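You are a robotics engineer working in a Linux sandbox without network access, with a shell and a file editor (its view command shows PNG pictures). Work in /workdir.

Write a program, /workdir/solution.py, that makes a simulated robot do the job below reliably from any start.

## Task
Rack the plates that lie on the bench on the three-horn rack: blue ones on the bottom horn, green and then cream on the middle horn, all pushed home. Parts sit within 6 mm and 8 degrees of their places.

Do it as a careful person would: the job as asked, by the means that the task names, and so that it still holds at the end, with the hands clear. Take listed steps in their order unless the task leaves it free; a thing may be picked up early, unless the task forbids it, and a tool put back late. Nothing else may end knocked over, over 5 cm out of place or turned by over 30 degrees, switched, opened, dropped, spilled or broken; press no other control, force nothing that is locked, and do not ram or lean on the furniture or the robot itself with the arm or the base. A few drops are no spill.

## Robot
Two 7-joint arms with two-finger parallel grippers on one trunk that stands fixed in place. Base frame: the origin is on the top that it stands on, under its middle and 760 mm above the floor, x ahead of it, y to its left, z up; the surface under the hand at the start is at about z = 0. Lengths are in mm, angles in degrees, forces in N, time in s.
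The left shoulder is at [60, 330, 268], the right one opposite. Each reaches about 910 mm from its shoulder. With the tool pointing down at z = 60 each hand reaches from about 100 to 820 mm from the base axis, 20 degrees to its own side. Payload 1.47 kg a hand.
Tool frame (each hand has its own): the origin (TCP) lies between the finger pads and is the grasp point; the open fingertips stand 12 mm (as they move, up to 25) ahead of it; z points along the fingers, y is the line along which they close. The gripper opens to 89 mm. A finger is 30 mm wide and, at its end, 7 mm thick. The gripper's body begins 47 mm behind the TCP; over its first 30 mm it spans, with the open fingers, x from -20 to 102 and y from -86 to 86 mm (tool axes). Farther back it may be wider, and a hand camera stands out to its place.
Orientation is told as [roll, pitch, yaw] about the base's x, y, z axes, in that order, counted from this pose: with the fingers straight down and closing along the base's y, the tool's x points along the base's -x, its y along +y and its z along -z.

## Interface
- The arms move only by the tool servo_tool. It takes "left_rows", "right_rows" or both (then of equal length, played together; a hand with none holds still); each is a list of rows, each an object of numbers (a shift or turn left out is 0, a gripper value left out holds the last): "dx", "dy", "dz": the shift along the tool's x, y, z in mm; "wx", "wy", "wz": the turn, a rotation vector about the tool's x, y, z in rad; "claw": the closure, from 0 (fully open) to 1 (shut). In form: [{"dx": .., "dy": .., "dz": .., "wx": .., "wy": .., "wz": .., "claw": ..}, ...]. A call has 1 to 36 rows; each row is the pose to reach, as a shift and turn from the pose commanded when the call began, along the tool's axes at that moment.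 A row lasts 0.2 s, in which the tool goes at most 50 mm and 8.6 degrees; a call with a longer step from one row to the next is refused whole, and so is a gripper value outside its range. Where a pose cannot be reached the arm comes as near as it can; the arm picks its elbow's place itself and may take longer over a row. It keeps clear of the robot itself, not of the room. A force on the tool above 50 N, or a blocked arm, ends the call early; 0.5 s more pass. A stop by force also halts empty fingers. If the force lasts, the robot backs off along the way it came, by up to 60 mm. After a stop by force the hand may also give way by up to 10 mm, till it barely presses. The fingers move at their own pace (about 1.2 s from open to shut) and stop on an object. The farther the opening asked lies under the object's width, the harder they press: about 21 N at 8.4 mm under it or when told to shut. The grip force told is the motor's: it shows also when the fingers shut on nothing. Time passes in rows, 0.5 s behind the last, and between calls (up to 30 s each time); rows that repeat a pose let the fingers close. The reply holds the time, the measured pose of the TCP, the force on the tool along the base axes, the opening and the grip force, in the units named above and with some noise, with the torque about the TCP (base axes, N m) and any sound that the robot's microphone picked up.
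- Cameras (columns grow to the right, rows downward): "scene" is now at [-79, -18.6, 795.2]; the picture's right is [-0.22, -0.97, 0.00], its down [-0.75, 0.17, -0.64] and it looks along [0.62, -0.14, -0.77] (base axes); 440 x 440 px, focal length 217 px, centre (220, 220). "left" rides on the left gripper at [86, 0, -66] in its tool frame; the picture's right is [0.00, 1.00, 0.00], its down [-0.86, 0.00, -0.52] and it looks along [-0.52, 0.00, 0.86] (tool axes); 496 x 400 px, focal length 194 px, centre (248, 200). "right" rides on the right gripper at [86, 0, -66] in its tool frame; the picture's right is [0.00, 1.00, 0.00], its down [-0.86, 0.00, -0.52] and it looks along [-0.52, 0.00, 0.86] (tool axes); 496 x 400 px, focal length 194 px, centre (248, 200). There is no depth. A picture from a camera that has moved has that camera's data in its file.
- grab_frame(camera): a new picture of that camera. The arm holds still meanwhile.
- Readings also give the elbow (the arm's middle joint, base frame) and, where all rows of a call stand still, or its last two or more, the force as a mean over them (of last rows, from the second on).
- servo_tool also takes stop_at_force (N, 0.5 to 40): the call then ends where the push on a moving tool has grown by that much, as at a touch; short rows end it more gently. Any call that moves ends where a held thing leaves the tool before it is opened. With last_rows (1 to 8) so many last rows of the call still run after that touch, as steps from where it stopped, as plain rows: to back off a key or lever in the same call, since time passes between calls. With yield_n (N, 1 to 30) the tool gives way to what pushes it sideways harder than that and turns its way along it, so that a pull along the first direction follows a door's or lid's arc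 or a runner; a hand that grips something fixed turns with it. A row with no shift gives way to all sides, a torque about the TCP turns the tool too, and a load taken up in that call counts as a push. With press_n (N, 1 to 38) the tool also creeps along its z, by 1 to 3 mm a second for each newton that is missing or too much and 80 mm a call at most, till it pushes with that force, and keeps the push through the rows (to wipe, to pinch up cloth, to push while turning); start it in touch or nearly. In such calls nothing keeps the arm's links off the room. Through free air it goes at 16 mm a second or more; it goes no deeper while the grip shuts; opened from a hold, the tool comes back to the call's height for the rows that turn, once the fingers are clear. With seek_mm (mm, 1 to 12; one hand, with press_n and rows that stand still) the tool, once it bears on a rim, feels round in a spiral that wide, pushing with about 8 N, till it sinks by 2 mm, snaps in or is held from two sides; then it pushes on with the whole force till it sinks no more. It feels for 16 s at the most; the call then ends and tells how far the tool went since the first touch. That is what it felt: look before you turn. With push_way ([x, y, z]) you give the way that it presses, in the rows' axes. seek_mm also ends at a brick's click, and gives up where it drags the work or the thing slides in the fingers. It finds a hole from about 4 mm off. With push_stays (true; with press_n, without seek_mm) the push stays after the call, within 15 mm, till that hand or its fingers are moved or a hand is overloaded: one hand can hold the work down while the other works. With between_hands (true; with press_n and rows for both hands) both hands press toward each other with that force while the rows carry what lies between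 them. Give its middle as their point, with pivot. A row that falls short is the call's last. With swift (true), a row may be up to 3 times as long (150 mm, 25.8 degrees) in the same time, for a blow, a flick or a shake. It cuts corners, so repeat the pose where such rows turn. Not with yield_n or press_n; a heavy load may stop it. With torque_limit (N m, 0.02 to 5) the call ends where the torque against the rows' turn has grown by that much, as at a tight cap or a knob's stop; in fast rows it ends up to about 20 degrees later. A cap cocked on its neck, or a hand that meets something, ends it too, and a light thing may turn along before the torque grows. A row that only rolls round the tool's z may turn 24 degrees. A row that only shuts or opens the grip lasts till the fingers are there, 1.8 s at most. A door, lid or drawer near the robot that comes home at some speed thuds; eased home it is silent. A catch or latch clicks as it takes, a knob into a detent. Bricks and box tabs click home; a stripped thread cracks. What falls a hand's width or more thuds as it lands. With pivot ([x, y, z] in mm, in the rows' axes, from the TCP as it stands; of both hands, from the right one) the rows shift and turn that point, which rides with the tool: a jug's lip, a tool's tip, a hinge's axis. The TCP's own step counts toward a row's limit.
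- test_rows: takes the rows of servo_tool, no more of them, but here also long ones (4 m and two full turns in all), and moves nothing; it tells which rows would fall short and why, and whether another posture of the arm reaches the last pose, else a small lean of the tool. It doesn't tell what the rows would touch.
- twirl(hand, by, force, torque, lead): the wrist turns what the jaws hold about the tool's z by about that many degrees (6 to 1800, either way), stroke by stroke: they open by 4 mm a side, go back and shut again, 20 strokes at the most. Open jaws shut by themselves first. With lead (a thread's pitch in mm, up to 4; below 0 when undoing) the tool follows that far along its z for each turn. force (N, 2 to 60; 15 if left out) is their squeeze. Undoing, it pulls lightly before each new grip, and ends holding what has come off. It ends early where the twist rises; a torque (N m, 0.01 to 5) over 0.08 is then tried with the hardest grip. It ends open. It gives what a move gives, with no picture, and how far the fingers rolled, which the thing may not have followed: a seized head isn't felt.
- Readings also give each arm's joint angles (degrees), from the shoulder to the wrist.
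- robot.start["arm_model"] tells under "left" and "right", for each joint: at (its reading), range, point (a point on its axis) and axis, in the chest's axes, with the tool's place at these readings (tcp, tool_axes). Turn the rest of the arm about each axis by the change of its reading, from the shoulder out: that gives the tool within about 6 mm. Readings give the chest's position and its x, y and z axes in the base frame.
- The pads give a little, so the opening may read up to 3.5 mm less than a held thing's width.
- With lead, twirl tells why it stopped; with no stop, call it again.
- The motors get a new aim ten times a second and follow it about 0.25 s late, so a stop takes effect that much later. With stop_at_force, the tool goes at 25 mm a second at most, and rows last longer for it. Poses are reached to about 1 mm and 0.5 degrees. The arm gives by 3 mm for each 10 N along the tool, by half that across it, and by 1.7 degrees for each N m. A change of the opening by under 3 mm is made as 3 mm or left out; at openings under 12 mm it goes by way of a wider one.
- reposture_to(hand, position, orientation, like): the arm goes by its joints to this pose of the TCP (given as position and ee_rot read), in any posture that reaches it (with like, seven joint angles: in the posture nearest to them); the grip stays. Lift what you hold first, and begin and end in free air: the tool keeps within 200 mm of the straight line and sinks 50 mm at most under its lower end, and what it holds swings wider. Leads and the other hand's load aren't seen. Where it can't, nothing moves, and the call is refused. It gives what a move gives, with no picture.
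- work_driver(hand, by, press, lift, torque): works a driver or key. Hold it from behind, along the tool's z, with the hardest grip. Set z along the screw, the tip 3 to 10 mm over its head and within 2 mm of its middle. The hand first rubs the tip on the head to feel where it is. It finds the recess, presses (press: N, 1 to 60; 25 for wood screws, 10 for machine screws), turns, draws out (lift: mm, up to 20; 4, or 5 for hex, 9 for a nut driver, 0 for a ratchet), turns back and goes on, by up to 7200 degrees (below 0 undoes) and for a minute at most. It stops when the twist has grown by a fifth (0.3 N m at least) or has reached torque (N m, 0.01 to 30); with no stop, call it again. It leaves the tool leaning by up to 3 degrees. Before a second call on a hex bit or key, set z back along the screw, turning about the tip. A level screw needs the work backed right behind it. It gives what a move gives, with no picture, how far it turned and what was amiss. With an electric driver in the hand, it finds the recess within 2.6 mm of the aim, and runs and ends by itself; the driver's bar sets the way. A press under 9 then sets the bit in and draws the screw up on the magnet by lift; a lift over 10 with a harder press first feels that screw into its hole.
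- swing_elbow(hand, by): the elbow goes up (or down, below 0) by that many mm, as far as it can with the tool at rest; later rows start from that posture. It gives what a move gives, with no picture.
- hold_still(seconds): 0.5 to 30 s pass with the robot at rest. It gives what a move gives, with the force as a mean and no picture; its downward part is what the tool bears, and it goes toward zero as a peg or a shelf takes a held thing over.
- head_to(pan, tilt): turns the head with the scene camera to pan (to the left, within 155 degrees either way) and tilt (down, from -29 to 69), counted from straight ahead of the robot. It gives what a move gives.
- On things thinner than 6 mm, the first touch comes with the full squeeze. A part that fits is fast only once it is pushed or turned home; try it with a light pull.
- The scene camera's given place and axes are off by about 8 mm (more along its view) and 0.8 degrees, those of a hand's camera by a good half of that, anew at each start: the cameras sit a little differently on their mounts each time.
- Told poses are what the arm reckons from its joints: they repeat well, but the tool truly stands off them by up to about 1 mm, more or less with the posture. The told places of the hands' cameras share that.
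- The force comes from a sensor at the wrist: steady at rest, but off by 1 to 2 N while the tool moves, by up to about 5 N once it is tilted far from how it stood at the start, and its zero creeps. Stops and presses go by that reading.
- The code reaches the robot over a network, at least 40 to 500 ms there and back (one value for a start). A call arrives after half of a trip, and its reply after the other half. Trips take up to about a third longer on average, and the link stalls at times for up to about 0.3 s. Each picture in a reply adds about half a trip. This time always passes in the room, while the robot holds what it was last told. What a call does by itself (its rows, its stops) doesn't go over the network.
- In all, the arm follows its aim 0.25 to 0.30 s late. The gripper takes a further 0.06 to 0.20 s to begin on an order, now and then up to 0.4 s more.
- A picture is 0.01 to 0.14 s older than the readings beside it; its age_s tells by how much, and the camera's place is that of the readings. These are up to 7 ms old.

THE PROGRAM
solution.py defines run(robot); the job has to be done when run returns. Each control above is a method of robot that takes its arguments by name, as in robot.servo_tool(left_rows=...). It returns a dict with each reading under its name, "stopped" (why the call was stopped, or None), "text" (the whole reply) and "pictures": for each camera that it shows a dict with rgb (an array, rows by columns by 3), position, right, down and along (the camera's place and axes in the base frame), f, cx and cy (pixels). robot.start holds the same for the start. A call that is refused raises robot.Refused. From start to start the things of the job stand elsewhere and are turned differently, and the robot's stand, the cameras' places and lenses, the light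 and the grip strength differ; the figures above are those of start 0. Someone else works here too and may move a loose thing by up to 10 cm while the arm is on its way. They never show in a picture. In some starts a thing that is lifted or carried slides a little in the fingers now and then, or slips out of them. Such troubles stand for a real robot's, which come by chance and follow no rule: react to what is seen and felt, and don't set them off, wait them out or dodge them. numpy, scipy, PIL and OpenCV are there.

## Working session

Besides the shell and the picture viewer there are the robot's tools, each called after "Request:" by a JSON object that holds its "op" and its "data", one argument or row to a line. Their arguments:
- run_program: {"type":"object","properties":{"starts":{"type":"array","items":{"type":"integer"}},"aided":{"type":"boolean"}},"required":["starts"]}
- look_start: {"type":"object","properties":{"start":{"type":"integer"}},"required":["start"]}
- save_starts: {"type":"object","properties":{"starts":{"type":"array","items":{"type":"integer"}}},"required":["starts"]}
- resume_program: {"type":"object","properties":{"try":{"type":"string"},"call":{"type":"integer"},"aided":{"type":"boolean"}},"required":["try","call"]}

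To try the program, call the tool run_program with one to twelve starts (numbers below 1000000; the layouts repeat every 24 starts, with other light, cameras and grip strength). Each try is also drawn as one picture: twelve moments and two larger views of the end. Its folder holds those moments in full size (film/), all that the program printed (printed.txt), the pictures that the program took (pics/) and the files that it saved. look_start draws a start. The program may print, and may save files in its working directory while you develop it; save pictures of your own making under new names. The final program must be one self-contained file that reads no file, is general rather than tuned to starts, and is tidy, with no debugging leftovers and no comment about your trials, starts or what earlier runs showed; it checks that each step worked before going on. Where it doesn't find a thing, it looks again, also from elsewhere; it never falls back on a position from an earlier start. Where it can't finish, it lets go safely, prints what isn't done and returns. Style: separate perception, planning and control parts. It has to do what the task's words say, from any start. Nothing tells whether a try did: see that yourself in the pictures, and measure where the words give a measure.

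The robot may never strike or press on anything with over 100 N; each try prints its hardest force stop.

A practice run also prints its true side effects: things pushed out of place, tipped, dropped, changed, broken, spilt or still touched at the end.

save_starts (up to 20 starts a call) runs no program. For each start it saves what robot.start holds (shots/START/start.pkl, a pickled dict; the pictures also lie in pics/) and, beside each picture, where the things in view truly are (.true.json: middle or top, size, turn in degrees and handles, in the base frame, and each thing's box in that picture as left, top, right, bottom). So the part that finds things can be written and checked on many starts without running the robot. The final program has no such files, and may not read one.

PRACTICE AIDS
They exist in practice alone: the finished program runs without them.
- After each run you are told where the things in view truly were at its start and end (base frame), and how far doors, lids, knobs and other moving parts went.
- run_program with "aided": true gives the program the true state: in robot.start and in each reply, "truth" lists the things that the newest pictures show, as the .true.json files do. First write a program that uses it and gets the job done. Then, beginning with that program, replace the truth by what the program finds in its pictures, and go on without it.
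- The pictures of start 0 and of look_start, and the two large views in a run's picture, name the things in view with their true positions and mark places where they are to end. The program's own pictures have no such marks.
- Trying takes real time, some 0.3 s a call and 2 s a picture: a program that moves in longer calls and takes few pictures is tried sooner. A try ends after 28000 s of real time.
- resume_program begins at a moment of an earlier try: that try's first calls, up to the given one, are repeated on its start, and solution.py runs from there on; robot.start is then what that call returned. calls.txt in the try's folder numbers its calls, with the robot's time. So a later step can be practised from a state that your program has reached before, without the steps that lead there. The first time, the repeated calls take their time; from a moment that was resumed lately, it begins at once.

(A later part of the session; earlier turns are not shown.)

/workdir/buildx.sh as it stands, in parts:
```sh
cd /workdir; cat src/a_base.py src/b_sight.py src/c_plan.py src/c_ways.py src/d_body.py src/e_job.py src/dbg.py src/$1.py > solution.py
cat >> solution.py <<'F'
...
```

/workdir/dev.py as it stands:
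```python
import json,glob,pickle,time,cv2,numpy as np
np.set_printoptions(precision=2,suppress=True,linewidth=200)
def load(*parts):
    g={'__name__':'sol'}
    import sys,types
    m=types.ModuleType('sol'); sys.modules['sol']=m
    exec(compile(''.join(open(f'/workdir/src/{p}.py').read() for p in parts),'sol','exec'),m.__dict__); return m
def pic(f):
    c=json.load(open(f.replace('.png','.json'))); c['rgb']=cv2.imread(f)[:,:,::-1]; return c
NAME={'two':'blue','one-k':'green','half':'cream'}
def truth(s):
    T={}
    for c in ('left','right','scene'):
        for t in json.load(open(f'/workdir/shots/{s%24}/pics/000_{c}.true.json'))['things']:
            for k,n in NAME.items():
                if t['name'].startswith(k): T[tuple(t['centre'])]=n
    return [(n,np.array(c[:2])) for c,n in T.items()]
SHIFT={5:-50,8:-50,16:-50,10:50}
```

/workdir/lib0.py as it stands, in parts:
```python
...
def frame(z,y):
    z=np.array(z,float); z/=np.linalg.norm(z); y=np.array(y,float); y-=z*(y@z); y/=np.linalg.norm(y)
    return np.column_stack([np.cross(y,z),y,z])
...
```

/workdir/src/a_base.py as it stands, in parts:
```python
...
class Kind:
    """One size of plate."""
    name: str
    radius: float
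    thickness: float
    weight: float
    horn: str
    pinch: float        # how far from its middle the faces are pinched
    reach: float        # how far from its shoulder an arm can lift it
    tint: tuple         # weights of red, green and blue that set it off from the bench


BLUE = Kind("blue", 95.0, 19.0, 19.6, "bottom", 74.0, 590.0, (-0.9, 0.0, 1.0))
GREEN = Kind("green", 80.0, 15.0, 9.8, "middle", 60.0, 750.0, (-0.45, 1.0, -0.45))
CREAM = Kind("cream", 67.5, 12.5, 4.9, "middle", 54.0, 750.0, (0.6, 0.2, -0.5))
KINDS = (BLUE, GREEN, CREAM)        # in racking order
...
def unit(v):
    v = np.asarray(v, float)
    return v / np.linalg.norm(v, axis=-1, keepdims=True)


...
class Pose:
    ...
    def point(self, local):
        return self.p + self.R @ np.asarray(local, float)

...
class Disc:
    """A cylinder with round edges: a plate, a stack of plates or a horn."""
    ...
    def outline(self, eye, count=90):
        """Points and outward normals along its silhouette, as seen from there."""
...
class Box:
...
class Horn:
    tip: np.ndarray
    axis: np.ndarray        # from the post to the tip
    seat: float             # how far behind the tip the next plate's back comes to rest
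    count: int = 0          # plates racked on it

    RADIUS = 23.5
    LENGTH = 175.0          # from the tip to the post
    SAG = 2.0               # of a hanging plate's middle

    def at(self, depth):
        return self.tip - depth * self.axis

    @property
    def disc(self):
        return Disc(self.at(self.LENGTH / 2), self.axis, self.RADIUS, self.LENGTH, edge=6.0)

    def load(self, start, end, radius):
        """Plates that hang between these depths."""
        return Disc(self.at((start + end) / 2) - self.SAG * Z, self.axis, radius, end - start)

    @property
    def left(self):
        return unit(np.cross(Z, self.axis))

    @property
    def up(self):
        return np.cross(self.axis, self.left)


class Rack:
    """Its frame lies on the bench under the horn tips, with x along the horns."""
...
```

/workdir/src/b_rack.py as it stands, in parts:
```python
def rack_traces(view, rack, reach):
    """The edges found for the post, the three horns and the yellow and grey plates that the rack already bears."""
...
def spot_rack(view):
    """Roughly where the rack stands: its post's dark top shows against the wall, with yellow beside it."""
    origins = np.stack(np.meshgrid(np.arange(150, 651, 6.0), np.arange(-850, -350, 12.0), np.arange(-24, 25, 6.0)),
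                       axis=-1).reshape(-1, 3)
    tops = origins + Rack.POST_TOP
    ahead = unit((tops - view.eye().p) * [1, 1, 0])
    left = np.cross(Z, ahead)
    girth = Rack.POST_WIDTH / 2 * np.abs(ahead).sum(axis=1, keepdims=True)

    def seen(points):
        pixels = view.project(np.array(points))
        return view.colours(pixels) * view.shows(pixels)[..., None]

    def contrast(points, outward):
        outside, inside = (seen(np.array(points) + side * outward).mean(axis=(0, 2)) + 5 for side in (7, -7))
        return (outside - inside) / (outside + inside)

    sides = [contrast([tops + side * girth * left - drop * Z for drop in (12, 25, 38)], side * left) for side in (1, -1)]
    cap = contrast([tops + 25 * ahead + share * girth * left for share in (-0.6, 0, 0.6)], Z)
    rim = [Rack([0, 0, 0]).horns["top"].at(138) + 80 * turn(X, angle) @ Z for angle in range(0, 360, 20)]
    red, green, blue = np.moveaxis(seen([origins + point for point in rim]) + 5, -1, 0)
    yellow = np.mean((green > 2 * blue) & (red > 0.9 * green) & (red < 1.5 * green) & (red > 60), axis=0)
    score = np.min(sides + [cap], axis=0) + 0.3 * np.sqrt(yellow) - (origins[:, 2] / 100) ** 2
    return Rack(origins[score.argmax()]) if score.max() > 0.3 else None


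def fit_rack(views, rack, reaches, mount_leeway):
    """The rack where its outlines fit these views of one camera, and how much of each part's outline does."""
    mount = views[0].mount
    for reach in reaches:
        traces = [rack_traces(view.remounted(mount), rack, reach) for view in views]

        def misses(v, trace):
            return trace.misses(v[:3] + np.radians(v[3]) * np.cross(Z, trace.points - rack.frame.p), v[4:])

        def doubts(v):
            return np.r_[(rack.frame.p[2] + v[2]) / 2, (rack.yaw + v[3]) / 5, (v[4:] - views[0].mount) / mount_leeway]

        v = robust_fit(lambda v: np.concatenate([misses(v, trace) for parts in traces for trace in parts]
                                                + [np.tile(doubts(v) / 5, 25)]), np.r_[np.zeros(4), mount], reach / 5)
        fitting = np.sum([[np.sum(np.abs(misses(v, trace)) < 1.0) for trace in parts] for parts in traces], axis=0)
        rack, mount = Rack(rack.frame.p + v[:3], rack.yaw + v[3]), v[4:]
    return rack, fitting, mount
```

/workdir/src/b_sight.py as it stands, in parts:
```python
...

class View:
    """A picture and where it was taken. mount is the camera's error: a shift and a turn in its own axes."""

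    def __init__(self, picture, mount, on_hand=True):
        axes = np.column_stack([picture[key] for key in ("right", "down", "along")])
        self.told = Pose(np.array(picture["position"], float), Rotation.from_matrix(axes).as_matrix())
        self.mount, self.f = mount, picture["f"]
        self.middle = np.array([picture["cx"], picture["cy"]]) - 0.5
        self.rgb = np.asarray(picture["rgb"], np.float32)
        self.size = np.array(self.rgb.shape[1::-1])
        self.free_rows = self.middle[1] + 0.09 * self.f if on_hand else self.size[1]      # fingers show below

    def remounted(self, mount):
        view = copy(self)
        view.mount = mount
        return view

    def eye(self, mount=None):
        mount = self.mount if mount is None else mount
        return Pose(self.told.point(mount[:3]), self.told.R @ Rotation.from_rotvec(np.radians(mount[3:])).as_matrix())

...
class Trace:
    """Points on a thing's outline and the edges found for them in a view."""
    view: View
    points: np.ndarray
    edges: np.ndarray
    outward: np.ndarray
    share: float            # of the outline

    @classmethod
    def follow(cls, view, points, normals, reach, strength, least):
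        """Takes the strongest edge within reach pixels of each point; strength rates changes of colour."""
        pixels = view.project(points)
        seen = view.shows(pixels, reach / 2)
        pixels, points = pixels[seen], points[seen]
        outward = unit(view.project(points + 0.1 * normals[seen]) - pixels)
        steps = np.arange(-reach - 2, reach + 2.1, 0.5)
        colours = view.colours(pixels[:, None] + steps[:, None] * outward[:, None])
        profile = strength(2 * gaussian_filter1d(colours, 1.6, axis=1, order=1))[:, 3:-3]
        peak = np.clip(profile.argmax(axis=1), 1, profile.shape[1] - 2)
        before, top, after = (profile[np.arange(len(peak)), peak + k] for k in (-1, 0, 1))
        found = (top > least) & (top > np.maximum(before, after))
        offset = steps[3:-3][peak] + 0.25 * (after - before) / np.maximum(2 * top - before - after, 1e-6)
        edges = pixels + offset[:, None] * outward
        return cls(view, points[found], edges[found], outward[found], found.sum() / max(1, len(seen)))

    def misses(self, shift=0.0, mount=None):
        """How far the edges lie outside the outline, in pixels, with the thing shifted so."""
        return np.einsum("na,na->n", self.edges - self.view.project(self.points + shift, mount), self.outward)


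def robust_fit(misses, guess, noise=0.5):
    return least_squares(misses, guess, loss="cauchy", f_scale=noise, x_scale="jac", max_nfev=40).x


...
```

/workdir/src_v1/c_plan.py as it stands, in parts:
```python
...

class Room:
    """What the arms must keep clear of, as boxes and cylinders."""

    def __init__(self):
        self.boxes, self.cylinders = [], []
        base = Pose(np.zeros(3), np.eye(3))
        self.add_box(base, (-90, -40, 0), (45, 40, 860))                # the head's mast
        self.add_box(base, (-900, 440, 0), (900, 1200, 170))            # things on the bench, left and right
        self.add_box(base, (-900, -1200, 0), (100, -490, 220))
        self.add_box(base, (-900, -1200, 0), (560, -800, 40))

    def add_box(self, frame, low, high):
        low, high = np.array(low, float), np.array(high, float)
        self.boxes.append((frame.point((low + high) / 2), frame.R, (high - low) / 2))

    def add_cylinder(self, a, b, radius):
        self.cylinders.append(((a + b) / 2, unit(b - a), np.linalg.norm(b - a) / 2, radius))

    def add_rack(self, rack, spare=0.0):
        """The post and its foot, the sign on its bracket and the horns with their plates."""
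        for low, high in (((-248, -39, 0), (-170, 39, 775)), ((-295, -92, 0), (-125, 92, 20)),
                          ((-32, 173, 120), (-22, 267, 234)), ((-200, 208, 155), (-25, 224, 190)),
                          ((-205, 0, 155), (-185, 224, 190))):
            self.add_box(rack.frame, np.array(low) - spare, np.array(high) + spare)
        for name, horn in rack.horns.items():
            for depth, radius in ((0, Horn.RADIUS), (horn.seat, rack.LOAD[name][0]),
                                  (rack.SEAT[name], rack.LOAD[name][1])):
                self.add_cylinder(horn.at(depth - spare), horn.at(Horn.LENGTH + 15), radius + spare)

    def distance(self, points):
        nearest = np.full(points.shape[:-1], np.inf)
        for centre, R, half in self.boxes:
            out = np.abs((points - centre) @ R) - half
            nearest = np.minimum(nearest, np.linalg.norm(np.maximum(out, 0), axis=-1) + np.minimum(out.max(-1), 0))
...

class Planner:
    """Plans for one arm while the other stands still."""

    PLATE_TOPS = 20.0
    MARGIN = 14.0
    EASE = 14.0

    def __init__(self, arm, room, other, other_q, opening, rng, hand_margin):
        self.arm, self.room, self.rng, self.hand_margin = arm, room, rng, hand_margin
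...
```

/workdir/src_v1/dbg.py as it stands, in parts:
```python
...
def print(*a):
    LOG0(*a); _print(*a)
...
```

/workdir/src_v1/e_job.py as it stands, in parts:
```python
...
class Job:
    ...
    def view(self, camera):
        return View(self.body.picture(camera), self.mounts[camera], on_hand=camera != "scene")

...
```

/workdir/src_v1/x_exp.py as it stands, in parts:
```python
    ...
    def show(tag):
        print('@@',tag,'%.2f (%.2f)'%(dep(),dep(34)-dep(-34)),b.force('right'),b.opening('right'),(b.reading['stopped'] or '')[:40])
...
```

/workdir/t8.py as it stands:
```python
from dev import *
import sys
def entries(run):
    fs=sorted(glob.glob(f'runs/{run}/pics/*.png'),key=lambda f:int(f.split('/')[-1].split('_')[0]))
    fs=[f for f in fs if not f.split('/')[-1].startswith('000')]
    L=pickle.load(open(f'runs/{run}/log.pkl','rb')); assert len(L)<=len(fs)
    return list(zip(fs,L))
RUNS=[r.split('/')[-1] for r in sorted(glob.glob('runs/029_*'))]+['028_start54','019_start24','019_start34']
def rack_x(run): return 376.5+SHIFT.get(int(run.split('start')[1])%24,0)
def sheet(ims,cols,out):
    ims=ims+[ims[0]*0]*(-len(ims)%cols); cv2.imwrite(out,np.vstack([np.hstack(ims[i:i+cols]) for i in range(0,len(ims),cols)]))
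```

View /workdir/pics/band54.png

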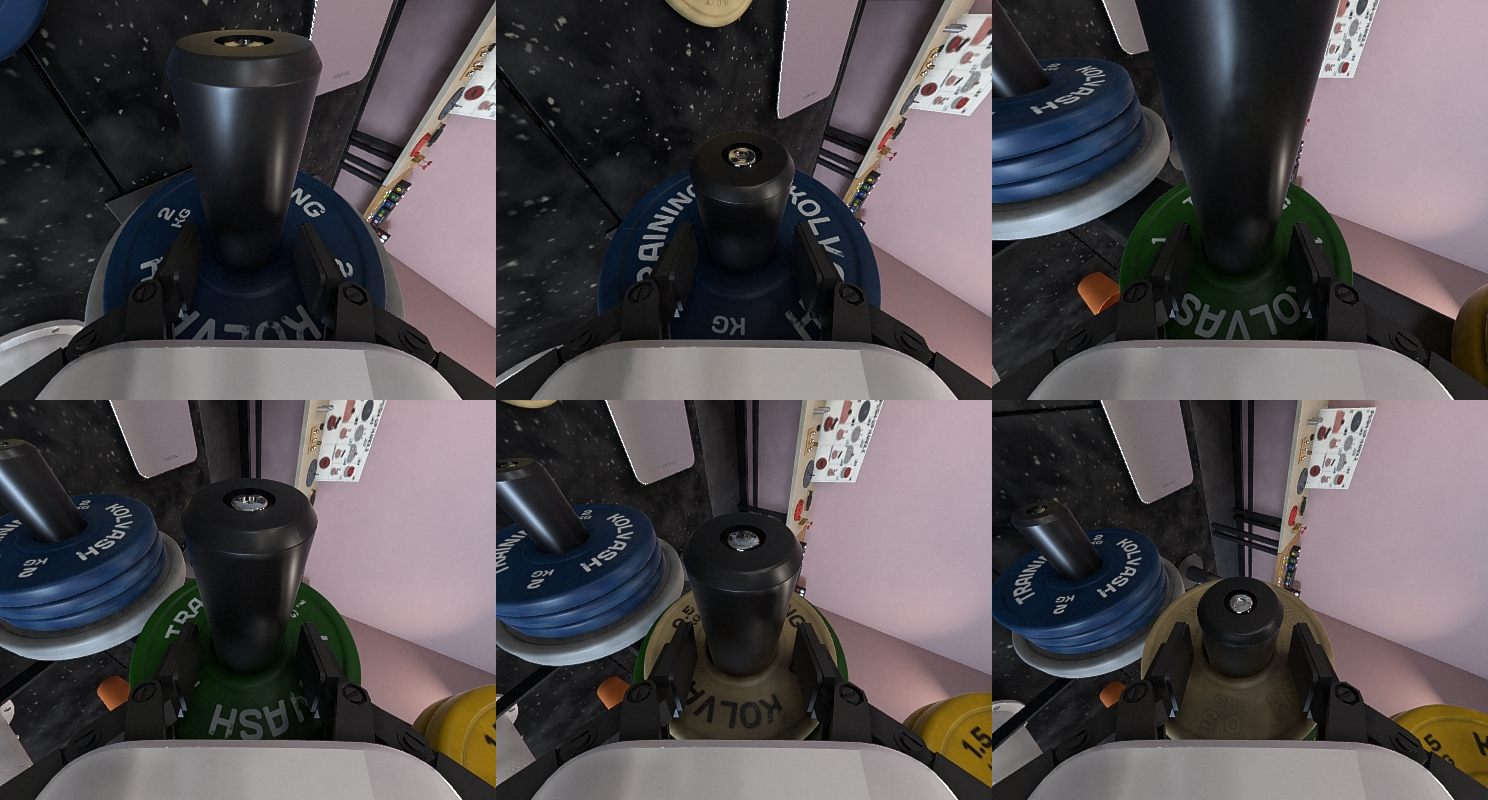

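```bash
cd /workdir; python3 - <<'E'
def sub(path,*pairs):
    s=open(path).read()
    for a,b in pairs:
        assert a in s,(path,a)
        s=s.replace(a,b)
    open(path,'w').write(s)
sub('src/a_base.py',
 ("RADIUS = 23.5","RADIUS = 23.8"),
 ("    tint: tuple         # weights of red, green and blue that set it off from the bench\n",
  "    tint: tuple         # weights of red, green and blue that set it off from the bench\n    hue: tuple          # and those that set it off from a light wall, too\n"),
 ("(-0.9, 0.0, 1.0))","(-0.9, 0.0, 1.0), (-0.9, 0.0, 1.0))"),
 ("(-0.45, 1.0, -0.45))","(-0.45, 1.0, -0.45), (-0.5, 1.0, -0.5))"),
 ("(0.6, 0.2, -0.5))","(0.6, 0.2, -0.5), (0.4, 0.6, -1.0))"))
s=open('src/c_plan.py').read()
i=s.index('class Room:'); j=s.index('class Planner:')
s=s[:i]+'''class Room:
    """What the arms must keep clear of; spare is how far off the rack's place may be."""

    FIXTURES = (((-90, -40, 0), (45, 40, 860)),                 # the head's mast
                ((-900, 440, 0), (900, 1200, 170)),             # the ends of the bench, where other things stand
                ((-900, -1200, 0), (100, -490, 220)),
                ((-900, -1200, 0), (560, -800, 40)))
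    RACK_BOXES = (((-246, -39, 0), (-169, 39, 770)), ((-295, -92, 0), (-125, 92, 20)),      # post and foot
                  ((-32, 173, 120), (-22, 267, 234)),                                       # the sign and its bracket
                  ((-200, 208, 155), (-25, 224, 190)), ((-205, 0, 155), (-185, 224, 190)))

    def __init__(self, rack=None, spare=0.0):
        base = Pose(np.zeros(3), np.eye(3))
        self.solids = [Box(base, np.array(low), np.array(high)) for low, high in self.FIXTURES]
        if rack is None:
            return
        self.solids += [Box(rack.frame, np.array(low) - spare, np.array(high) + spare) for low, high in self.RACK_BOXES]
        for name, horn in rack.horns.items():
            for depth, radius in zip((0, horn.seat, Rack.SEAT[name]), (Horn.RADIUS, *Rack.LOAD[name])):
                self.solids.append(horn.load(depth - spare, Horn.LENGTH, radius + spare))

    def distance(self, points):
        return np.min([solid.distance(points) for solid in self.solids], axis=0)


'''+s[j:]
open('src/c_plan.py','w').write(s)

s=open('src/b_rack.py').read()
i=s.index('def fit_rack')
s=s[:i]+'''def fit_rack(views, rack, reaches, mount_leeway):
    """The rack where its outlines fit these views of one camera, and the share of the edges that agree with it."""
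    mount = views[0].mount
    for reach in reaches:
        traces = [trace for view in views for trace in rack_traces(view.remounted(mount), rack, reach)]

        def misses(v):
            return np.concatenate([trace.misses(v[:3] + np.radians(v[3]) * np.cross(Z, trace.points - rack.frame.p), v[4:])
                                   for trace in traces])

        def doubts(v):
            return np.r_[(rack.frame.p[2] + v[2]) / 2, (rack.yaw + v[3]) / 5, (v[4:] - views[0].mount) / mount_leeway]

        v = robust_fit(lambda v: np.r_[misses(v), np.tile(doubts(v) / 5, 25)], np.r_[np.zeros(4), mount], reach / 5)
        agreement = np.sum(np.abs(misses(v)) < 1.0) / max(50, sum(trace.sought for trace in traces))
        rack, mount = Rack(rack.frame.p + v[:3], rack.yaw + v[3]), v[4:]
    return rack, agreement


def find_rack(views):
    """The rack, to within about 15 mm, from views of a camera that is not calibrated; None if it does not show."""
    rough = spot_rack(views[0])
    if rough is None:
        return None
    ahead = unit((rough.frame.point(Rack.POST_TOP) - views[0].eye().p) * [1, 1, 0])
    rack, agreement = max((fit_rack(views, Rack(rough.frame.p * [1, 1, 0] + farther * ahead), (8, 5, 3, 2), RAW_MOUNT)
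                           for farther in (-40, 0, 40)), key=lambda fit: fit[1])
    return rack if agreement > 0.15 else None


def fit_held_plate(view, kind, centre, normal):
    """The middle of a plate that the camera sees edge-on between its fingers, and the share of its outline that fits."""
    for reach in (24, 12, 6, 3, 2):
        points, normals = Disc(centre, normal, kind.radius, kind.thickness).outline(view.eye().p, 240)
        strength = (lambda change: -change @ kind.hue) if reach > 4 else (lambda change: np.linalg.norm(change, axis=-1))
        trace = Trace.follow(view, points, normals, reach, strength, 4.0)

        def misses(v):
            return trace.misses(v[:3] + np.cross(np.radians(v[3:]), trace.points - centre))

        v = robust_fit(lambda v: np.r_[misses(v), v[:3] / 100, v[3:] / 2], np.zeros(6), reach / 6)
        agreement = np.sum(np.abs(misses(v)) < 1.0) / max(50, trace.sought)
        centre, normal = centre + v[:3], Rotation.from_rotvec(np.radians(v[3:])).apply(normal)
    return centre, agreement


def find_held_plate(view, kind, centre, normal):
    """Where the pinched plate's middle is, which may have slid down from there; None if it does not show."""
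    centre, agreement = max((fit_held_plate(view, kind, centre - slid * Z, normal) for slid in (0, 10, 20)),
                            key=lambda fit: fit[1])
    return centre if agreement > 0.5 else None
'''
open('src/b_rack.py','w').write(s)
sub('src/b_sight.py',
 ("    share: float            # of the outline\n","    sought: int             # points in view\n    share: float            # of the whole outline that was found\n"),
 ("outward[found], found.sum()","outward[found], len(found), found.sum()"),
 ('''

class View:''','''
RAW_MOUNT = np.array([8.0, 8.0, 10.0, 0.8, 0.8, 0.8])           # how far off a camera may sit, in mm and degrees
CALIBRATED_MOUNT = np.array([0.1, 0.1, 0.1, 0.5, 0.2, 0.2])


class View:'''),
 ("on_hand=True","above_fingers=True"),
 ("if on_hand else self.size[1]      # fingers show below","if above_fingers else self.size[1]"))
E
cat > t21.py <<'E'
from t8 import *
m=load('a_base','b_sight','b_rack')
rng=np.random.default_rng(0)
for r in RUNS:
    true=np.array([rack_x(r),-600,0]); E=entries(r)
    H=[m.View(pic(f),np.zeros(6),False) for f,l in E if l['tag'].startswith('head')]
    H=[H[1],H[0]]
    k=m.find_rack(H); _,ag=m.fit_rack(H,k,(2,),m.RAW_MOUNT)
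    bad=[m.fit_rack(H,m.Rack(true+d),(8,5,3,2),m.RAW_MOUNT)[1] for d in([150,0,0],[-130,0,0],[200,200,0])]
    V=[m.View(pic(f),l['mount']) for f,l in E if l['tag']=='rack']
    k1,a1=m.fit_rack(V[:1],k,(20,14,9,5,3),m.CALIBRATED_MOUNT)
    k2,a2=m.fit_rack(V,k1,(6,3,2),m.CALIBRATED_MOUNT)
    b1=[m.fit_rack(V[:1],m.Rack(true+d),(20,14,9,5,3),m.CALIBRATED_MOUNT) for d in([50,0,0],[0,50,0],[-50,0,0],[0,-50,0],[110,0,0])]
    print(r[-2:],k.frame.p-true,round(ag,2),np.array(bad),'|',k1.frame.p-true,round(a1,2),k2.frame.p-true,round(k2.yaw,1),round(a2,2),[(int(np.linalg.norm(b.frame.p-true)),round(float(a),2)) for b,a in b1])
E
python3 t21.py
```

```text
50 [12.41 -2.72  0.03] 0.37 [0.14 0.16 0.12] | [ 1.31 -0.06 -3.73] 0.8 [-0.18  0.58 -0.99] 0.4 0.69 [(4, 0.79), (3, 0.8), (3, 0.8), (129, 0.32), (78, 0.19)]
51 [ 5.78 -4.   -0.03] 0.27 [0.13 0.09 0.11] | [-0.41 -1.81 -1.64] 0.75 [ 1.25  0.44 -1.42] 0.5 0.62 [(2, 0.75), (2, 0.78), (2, 0.76), (2, 0.76), (77, 0.17)]
52 [ 7.21 -2.42 -0.04] 0.42 [0.14 0.12 0.18] | [ 0.48 -2.46 -2.98] 0.78 [ 1.38  0.15 -0.21] 0.4 0.63 [(4, 0.78), (3, 0.78), (3, 0.78), (3, 0.75), (77, 0.17)]
53 [12.73 -5.87 -0.58] 0.13 [0.06 0.06 0.09] | [-1.58 -2.36 -3.29] 0.79 [-0.51  1.14 -0.89] 0.6 0.61 [(4, 0.79), (4, 0.79), (4, 0.79), (5, 0.68), (76, 0.16)]
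55 [ 3.63 -0.47 -0.37] 0.22 [0.06 0.09 0.1 ] | [-0.91 -2.5  -2.65] 0.79 [ 0.53 -0.57 -1.03] 0.5 0.65 [(3, 0.77), (3, 0.79), (3, 0.79), (130, 0.31), (74, 0.18)]
56 [ 1.61 -6.8  -0.03] 0.22 [0.04 0.07 0.11] | [-0.27 -1.81 -3.8 ] 0.82 [ 0.23  0.17 -1.08] 0.4 0.72 [(4, 0.82), (3, 0.82), (4, 0.82), (132, 0.33), (79, 0.18)]
58 [ 3.04 -1.23 -0.72] 0.2 [0.06 0.11 0.11] | [-1.08 -0.73 -3.15] 0.82 [-0.28  1.33 -1.37] 0.4 0.67 [(3, 0.82), (3, 0.83), (3, 0.82), (127, 0.33), (76, 0.18)]
61 [ 7.38 -6.83 -0.4 ] 0.17 [0.15 0.13 0.12] | [-0.71 -2.38 -2.74] 0.8 [-0.16 -0.31 -0.34] 0.5 0.7 [(3, 0.79), (3, 0.8), (3, 0.8), (130, 0.34), (66, 0.18)]
66 [ -0.54 -10.47  -0.07] 0.32 [0.12 0.11 0.14] | [-1.11 -1.82 -2.03] 0.76 [-0.18  0.68 -0.54] 0.3 0.58 [(3, 0.76), (2, 0.76), (2, 0.76), (5, 0.65), (74, 0.19)]
68 [ -0.81 -10.01  -0.25] 0.25 [0.09 0.1  0.12] | [ 0.81 -0.63 -2.91] 0.81 [ 1.25  0.22 -0.84] 0.4 0.69 [(3, 0.81), (2, 0.81), (3, 0.81), (124, 0.33), (84, 0.14)]
70 [ 1.27 -7.13 -0.17] 0.39 [0.11 0.1  0.12] | [ 0.05 -2.18 -3.03] 0.77 [ 0.88 -0.17 -1.14] 0.6 0.62 [(4, 0.77), (3, 0.77), (3, 0.77), (131, 0.31), (73, 0.17)]
71 [ 4.17 -3.23  0.22] 0.22 [0.07 0.09 0.14] | [-0.24 -2.12 -3.28] 0.77 [ 0.84  0.26 -0.67] 0.4 0.67 [(3, 0.77), (3, 0.77), (3, 0.77), (3, 0.75), (75, 0.17)]
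54 [11.04 -5.99 -0.08] 0.11 [0.06 0.12 0.1 ] | [ 0.31 -0.37 -3.15] 0.81 [ 0.66  1.11 -0.64] 0.5 0.68 [(3, 0.8), (3, 0.81), (3, 0.81), (4, 0.74), (80, 0.19)]
24 [ 5.68 -7.46 -0.43] 0.14 [0.09 0.07 0.15] | [-1.47 -2.17 -1.32] 0.79 [-1.21 -0.45 -0.32] -0.2 0.67 [(3, 0.79), (2, 0.79), (2, 0.79), (3, 0.77), (79, 0.16)]
34 [ 4.66  2.29 -0.04] 0.41 [0.1  0.08 0.12] | [-1.01 -2.43 -0.8 ] 0.77 [-0.21 -0.68 -0.55] 0.5 0.61 [(2, 0.77), (2, 0.78), (2, 0.77), (2, 0.77), (72, 0.17)]
```

```bash
cd /workdir; python3 - <<'E'
def sub(path,*pairs):
    s=open(path).read()
    for a,b in pairs:
        assert a in s,(path,a)
        s=s.replace(a,b)
    open(path,'w').write(s)
sub('src/b_rack.py',('''    rack, agreement = max((fit_rack(views, Rack(rough.frame.p * [1, 1, 0] + farther * ahead), (8, 5, 3, 2), RAW_MOUNT)
                           for farther in (-40, 0, 40)), key=lambda fit: fit[1])
    return rack if agreement > 0.15 else None
''','''    fits = [fit_rack(views, Rack(rough.frame.p * [1, 1, 0] + farther * ahead), (8, 5, 3, 2), RAW_MOUNT)
            for farther in (-40, 0, 40)]
    return max(fits, key=lambda fit: fit[1])[0]
'''))
E
cat > t22.py <<'E'
from t8 import *
import re
src=open('src/b_rack.py').read()
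open('src/tmp.py','w').write(src.replace("return Rack(origins[score.argmax()]) if score.max() > 0.3 else None","return score.max(),origins[score.argmax()],yellow[score.argmax()]"))
m=load('a_base','b_sight','tmp')
for r in RUNS:
    E=entries(r)
    print(r[-2:],[(round(float(s[0]),2),round(float(s[2]),2)) for s in [m.spot_rack(m.View(pic(f),np.zeros(6),False)) for f,l in E if l['tag'].startswith('head')]])
for s in range(24):
    sc,o,y=m.spot_rack(m.View(pic(f'shots/{s}/pics/000_scene.png'),np.zeros(6),False)); print(s,round(sc,2),o,round(y,2),end=' | ')
E
python3 t22.py; rm src/tmp.py
```

```text
50 [(0.2, 0.44), (0.7, 0.28), (0.67, 0.22)]
51 [(0.14, 0.22), (0.66, 0.17), (0.67, 0.22)]
52 [(0.12, 0.17), (0.7, 0.17), (0.72, 0.22)]
53 [(0.19, 0.39), (0.74, 0.28), (0.74, 0.28)]
55 [(0.16, 0.28), (0.76, 0.17), (0.75, 0.17)]
56 [(0.21, 0.5), (0.74, 0.5), (0.66, 0.22)]
58 [(0.15, 0.28), (0.74, 0.28), (0.75, 0.33)]
61 [(0.12, 0.17), (0.68, 0.17), (0.7, 0.22)]
66 [(0.16, 0.28), (0.63, 0.06), (0.72, 0.22)]
68 [(0.22, 0.61), (0.79, 0.33), (0.74, 0.22)]
70 [(0.13, 0.22), (0.7, 0.11), (0.72, 0.22)]
71 [(0.77, 0.56), (0.81, 0.5), (0.76, 0.22)]
54 [(0.12, 0.17), (0.71, 0.22), (0.7, 0.22)]
24 [(0.21, 0.0), (0.66, 0.28)]
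34 [(0.0, 0.0), (0.62, 0.06)]
0 0.17 [ 414. -622.    0.] 0.33 | 1 0.13 [ 420. -634.  -12.] 0.22 | 2 0.1 [ 420. -550.    0.] 0.11 | 3 0.1 [ 534. -850.    0.] 0.11 | 4 0.06 [ 420. -574.  -12.] 0.06 | 5 0.0 [ 150. -850.    0.] 0.0 | 6 0.14 [ 390. -598.    0.] 0.22 | 7 0.01 [ 534. -382.   -6.] 0.0 | 8 0.0 [ 150. -850.    0.] 0.0 | 9 0.19 [ 462. -730.    0.] 0.39 | 10 0.07 [ 444. -586.    0.] 0.06 | 11 0.19 [ 516. -838.    0.] 0.39 | 12 0.07 [ 570. -850.    0.] 0.06 | 13 0.19 [ 438. -682.    0.] 0.39 | 14 0.0 [ 150. -850.    0.] 0.0 | 15 0.12 [ 618. -850.    0.] 0.17 | 16 0.01 [ 570. -358.    0.] 0.0 | 17 0.01 [ 600. -382.    0.] 0.0 | 18 0.16 [ 384. -610.    0.] 0.28 | 19 0.2 [ 510. -850.    0.] 0.44 | 20 0.17 [ 438. -658.    0.] 0.33 | 21 0.07 [ 552. -850.    0.] 0.06 | 22 0.16 [ 378. -586.    0.] 0.28 | 23 0.1 [ 606. -850.    0.] 0.11 | 
```

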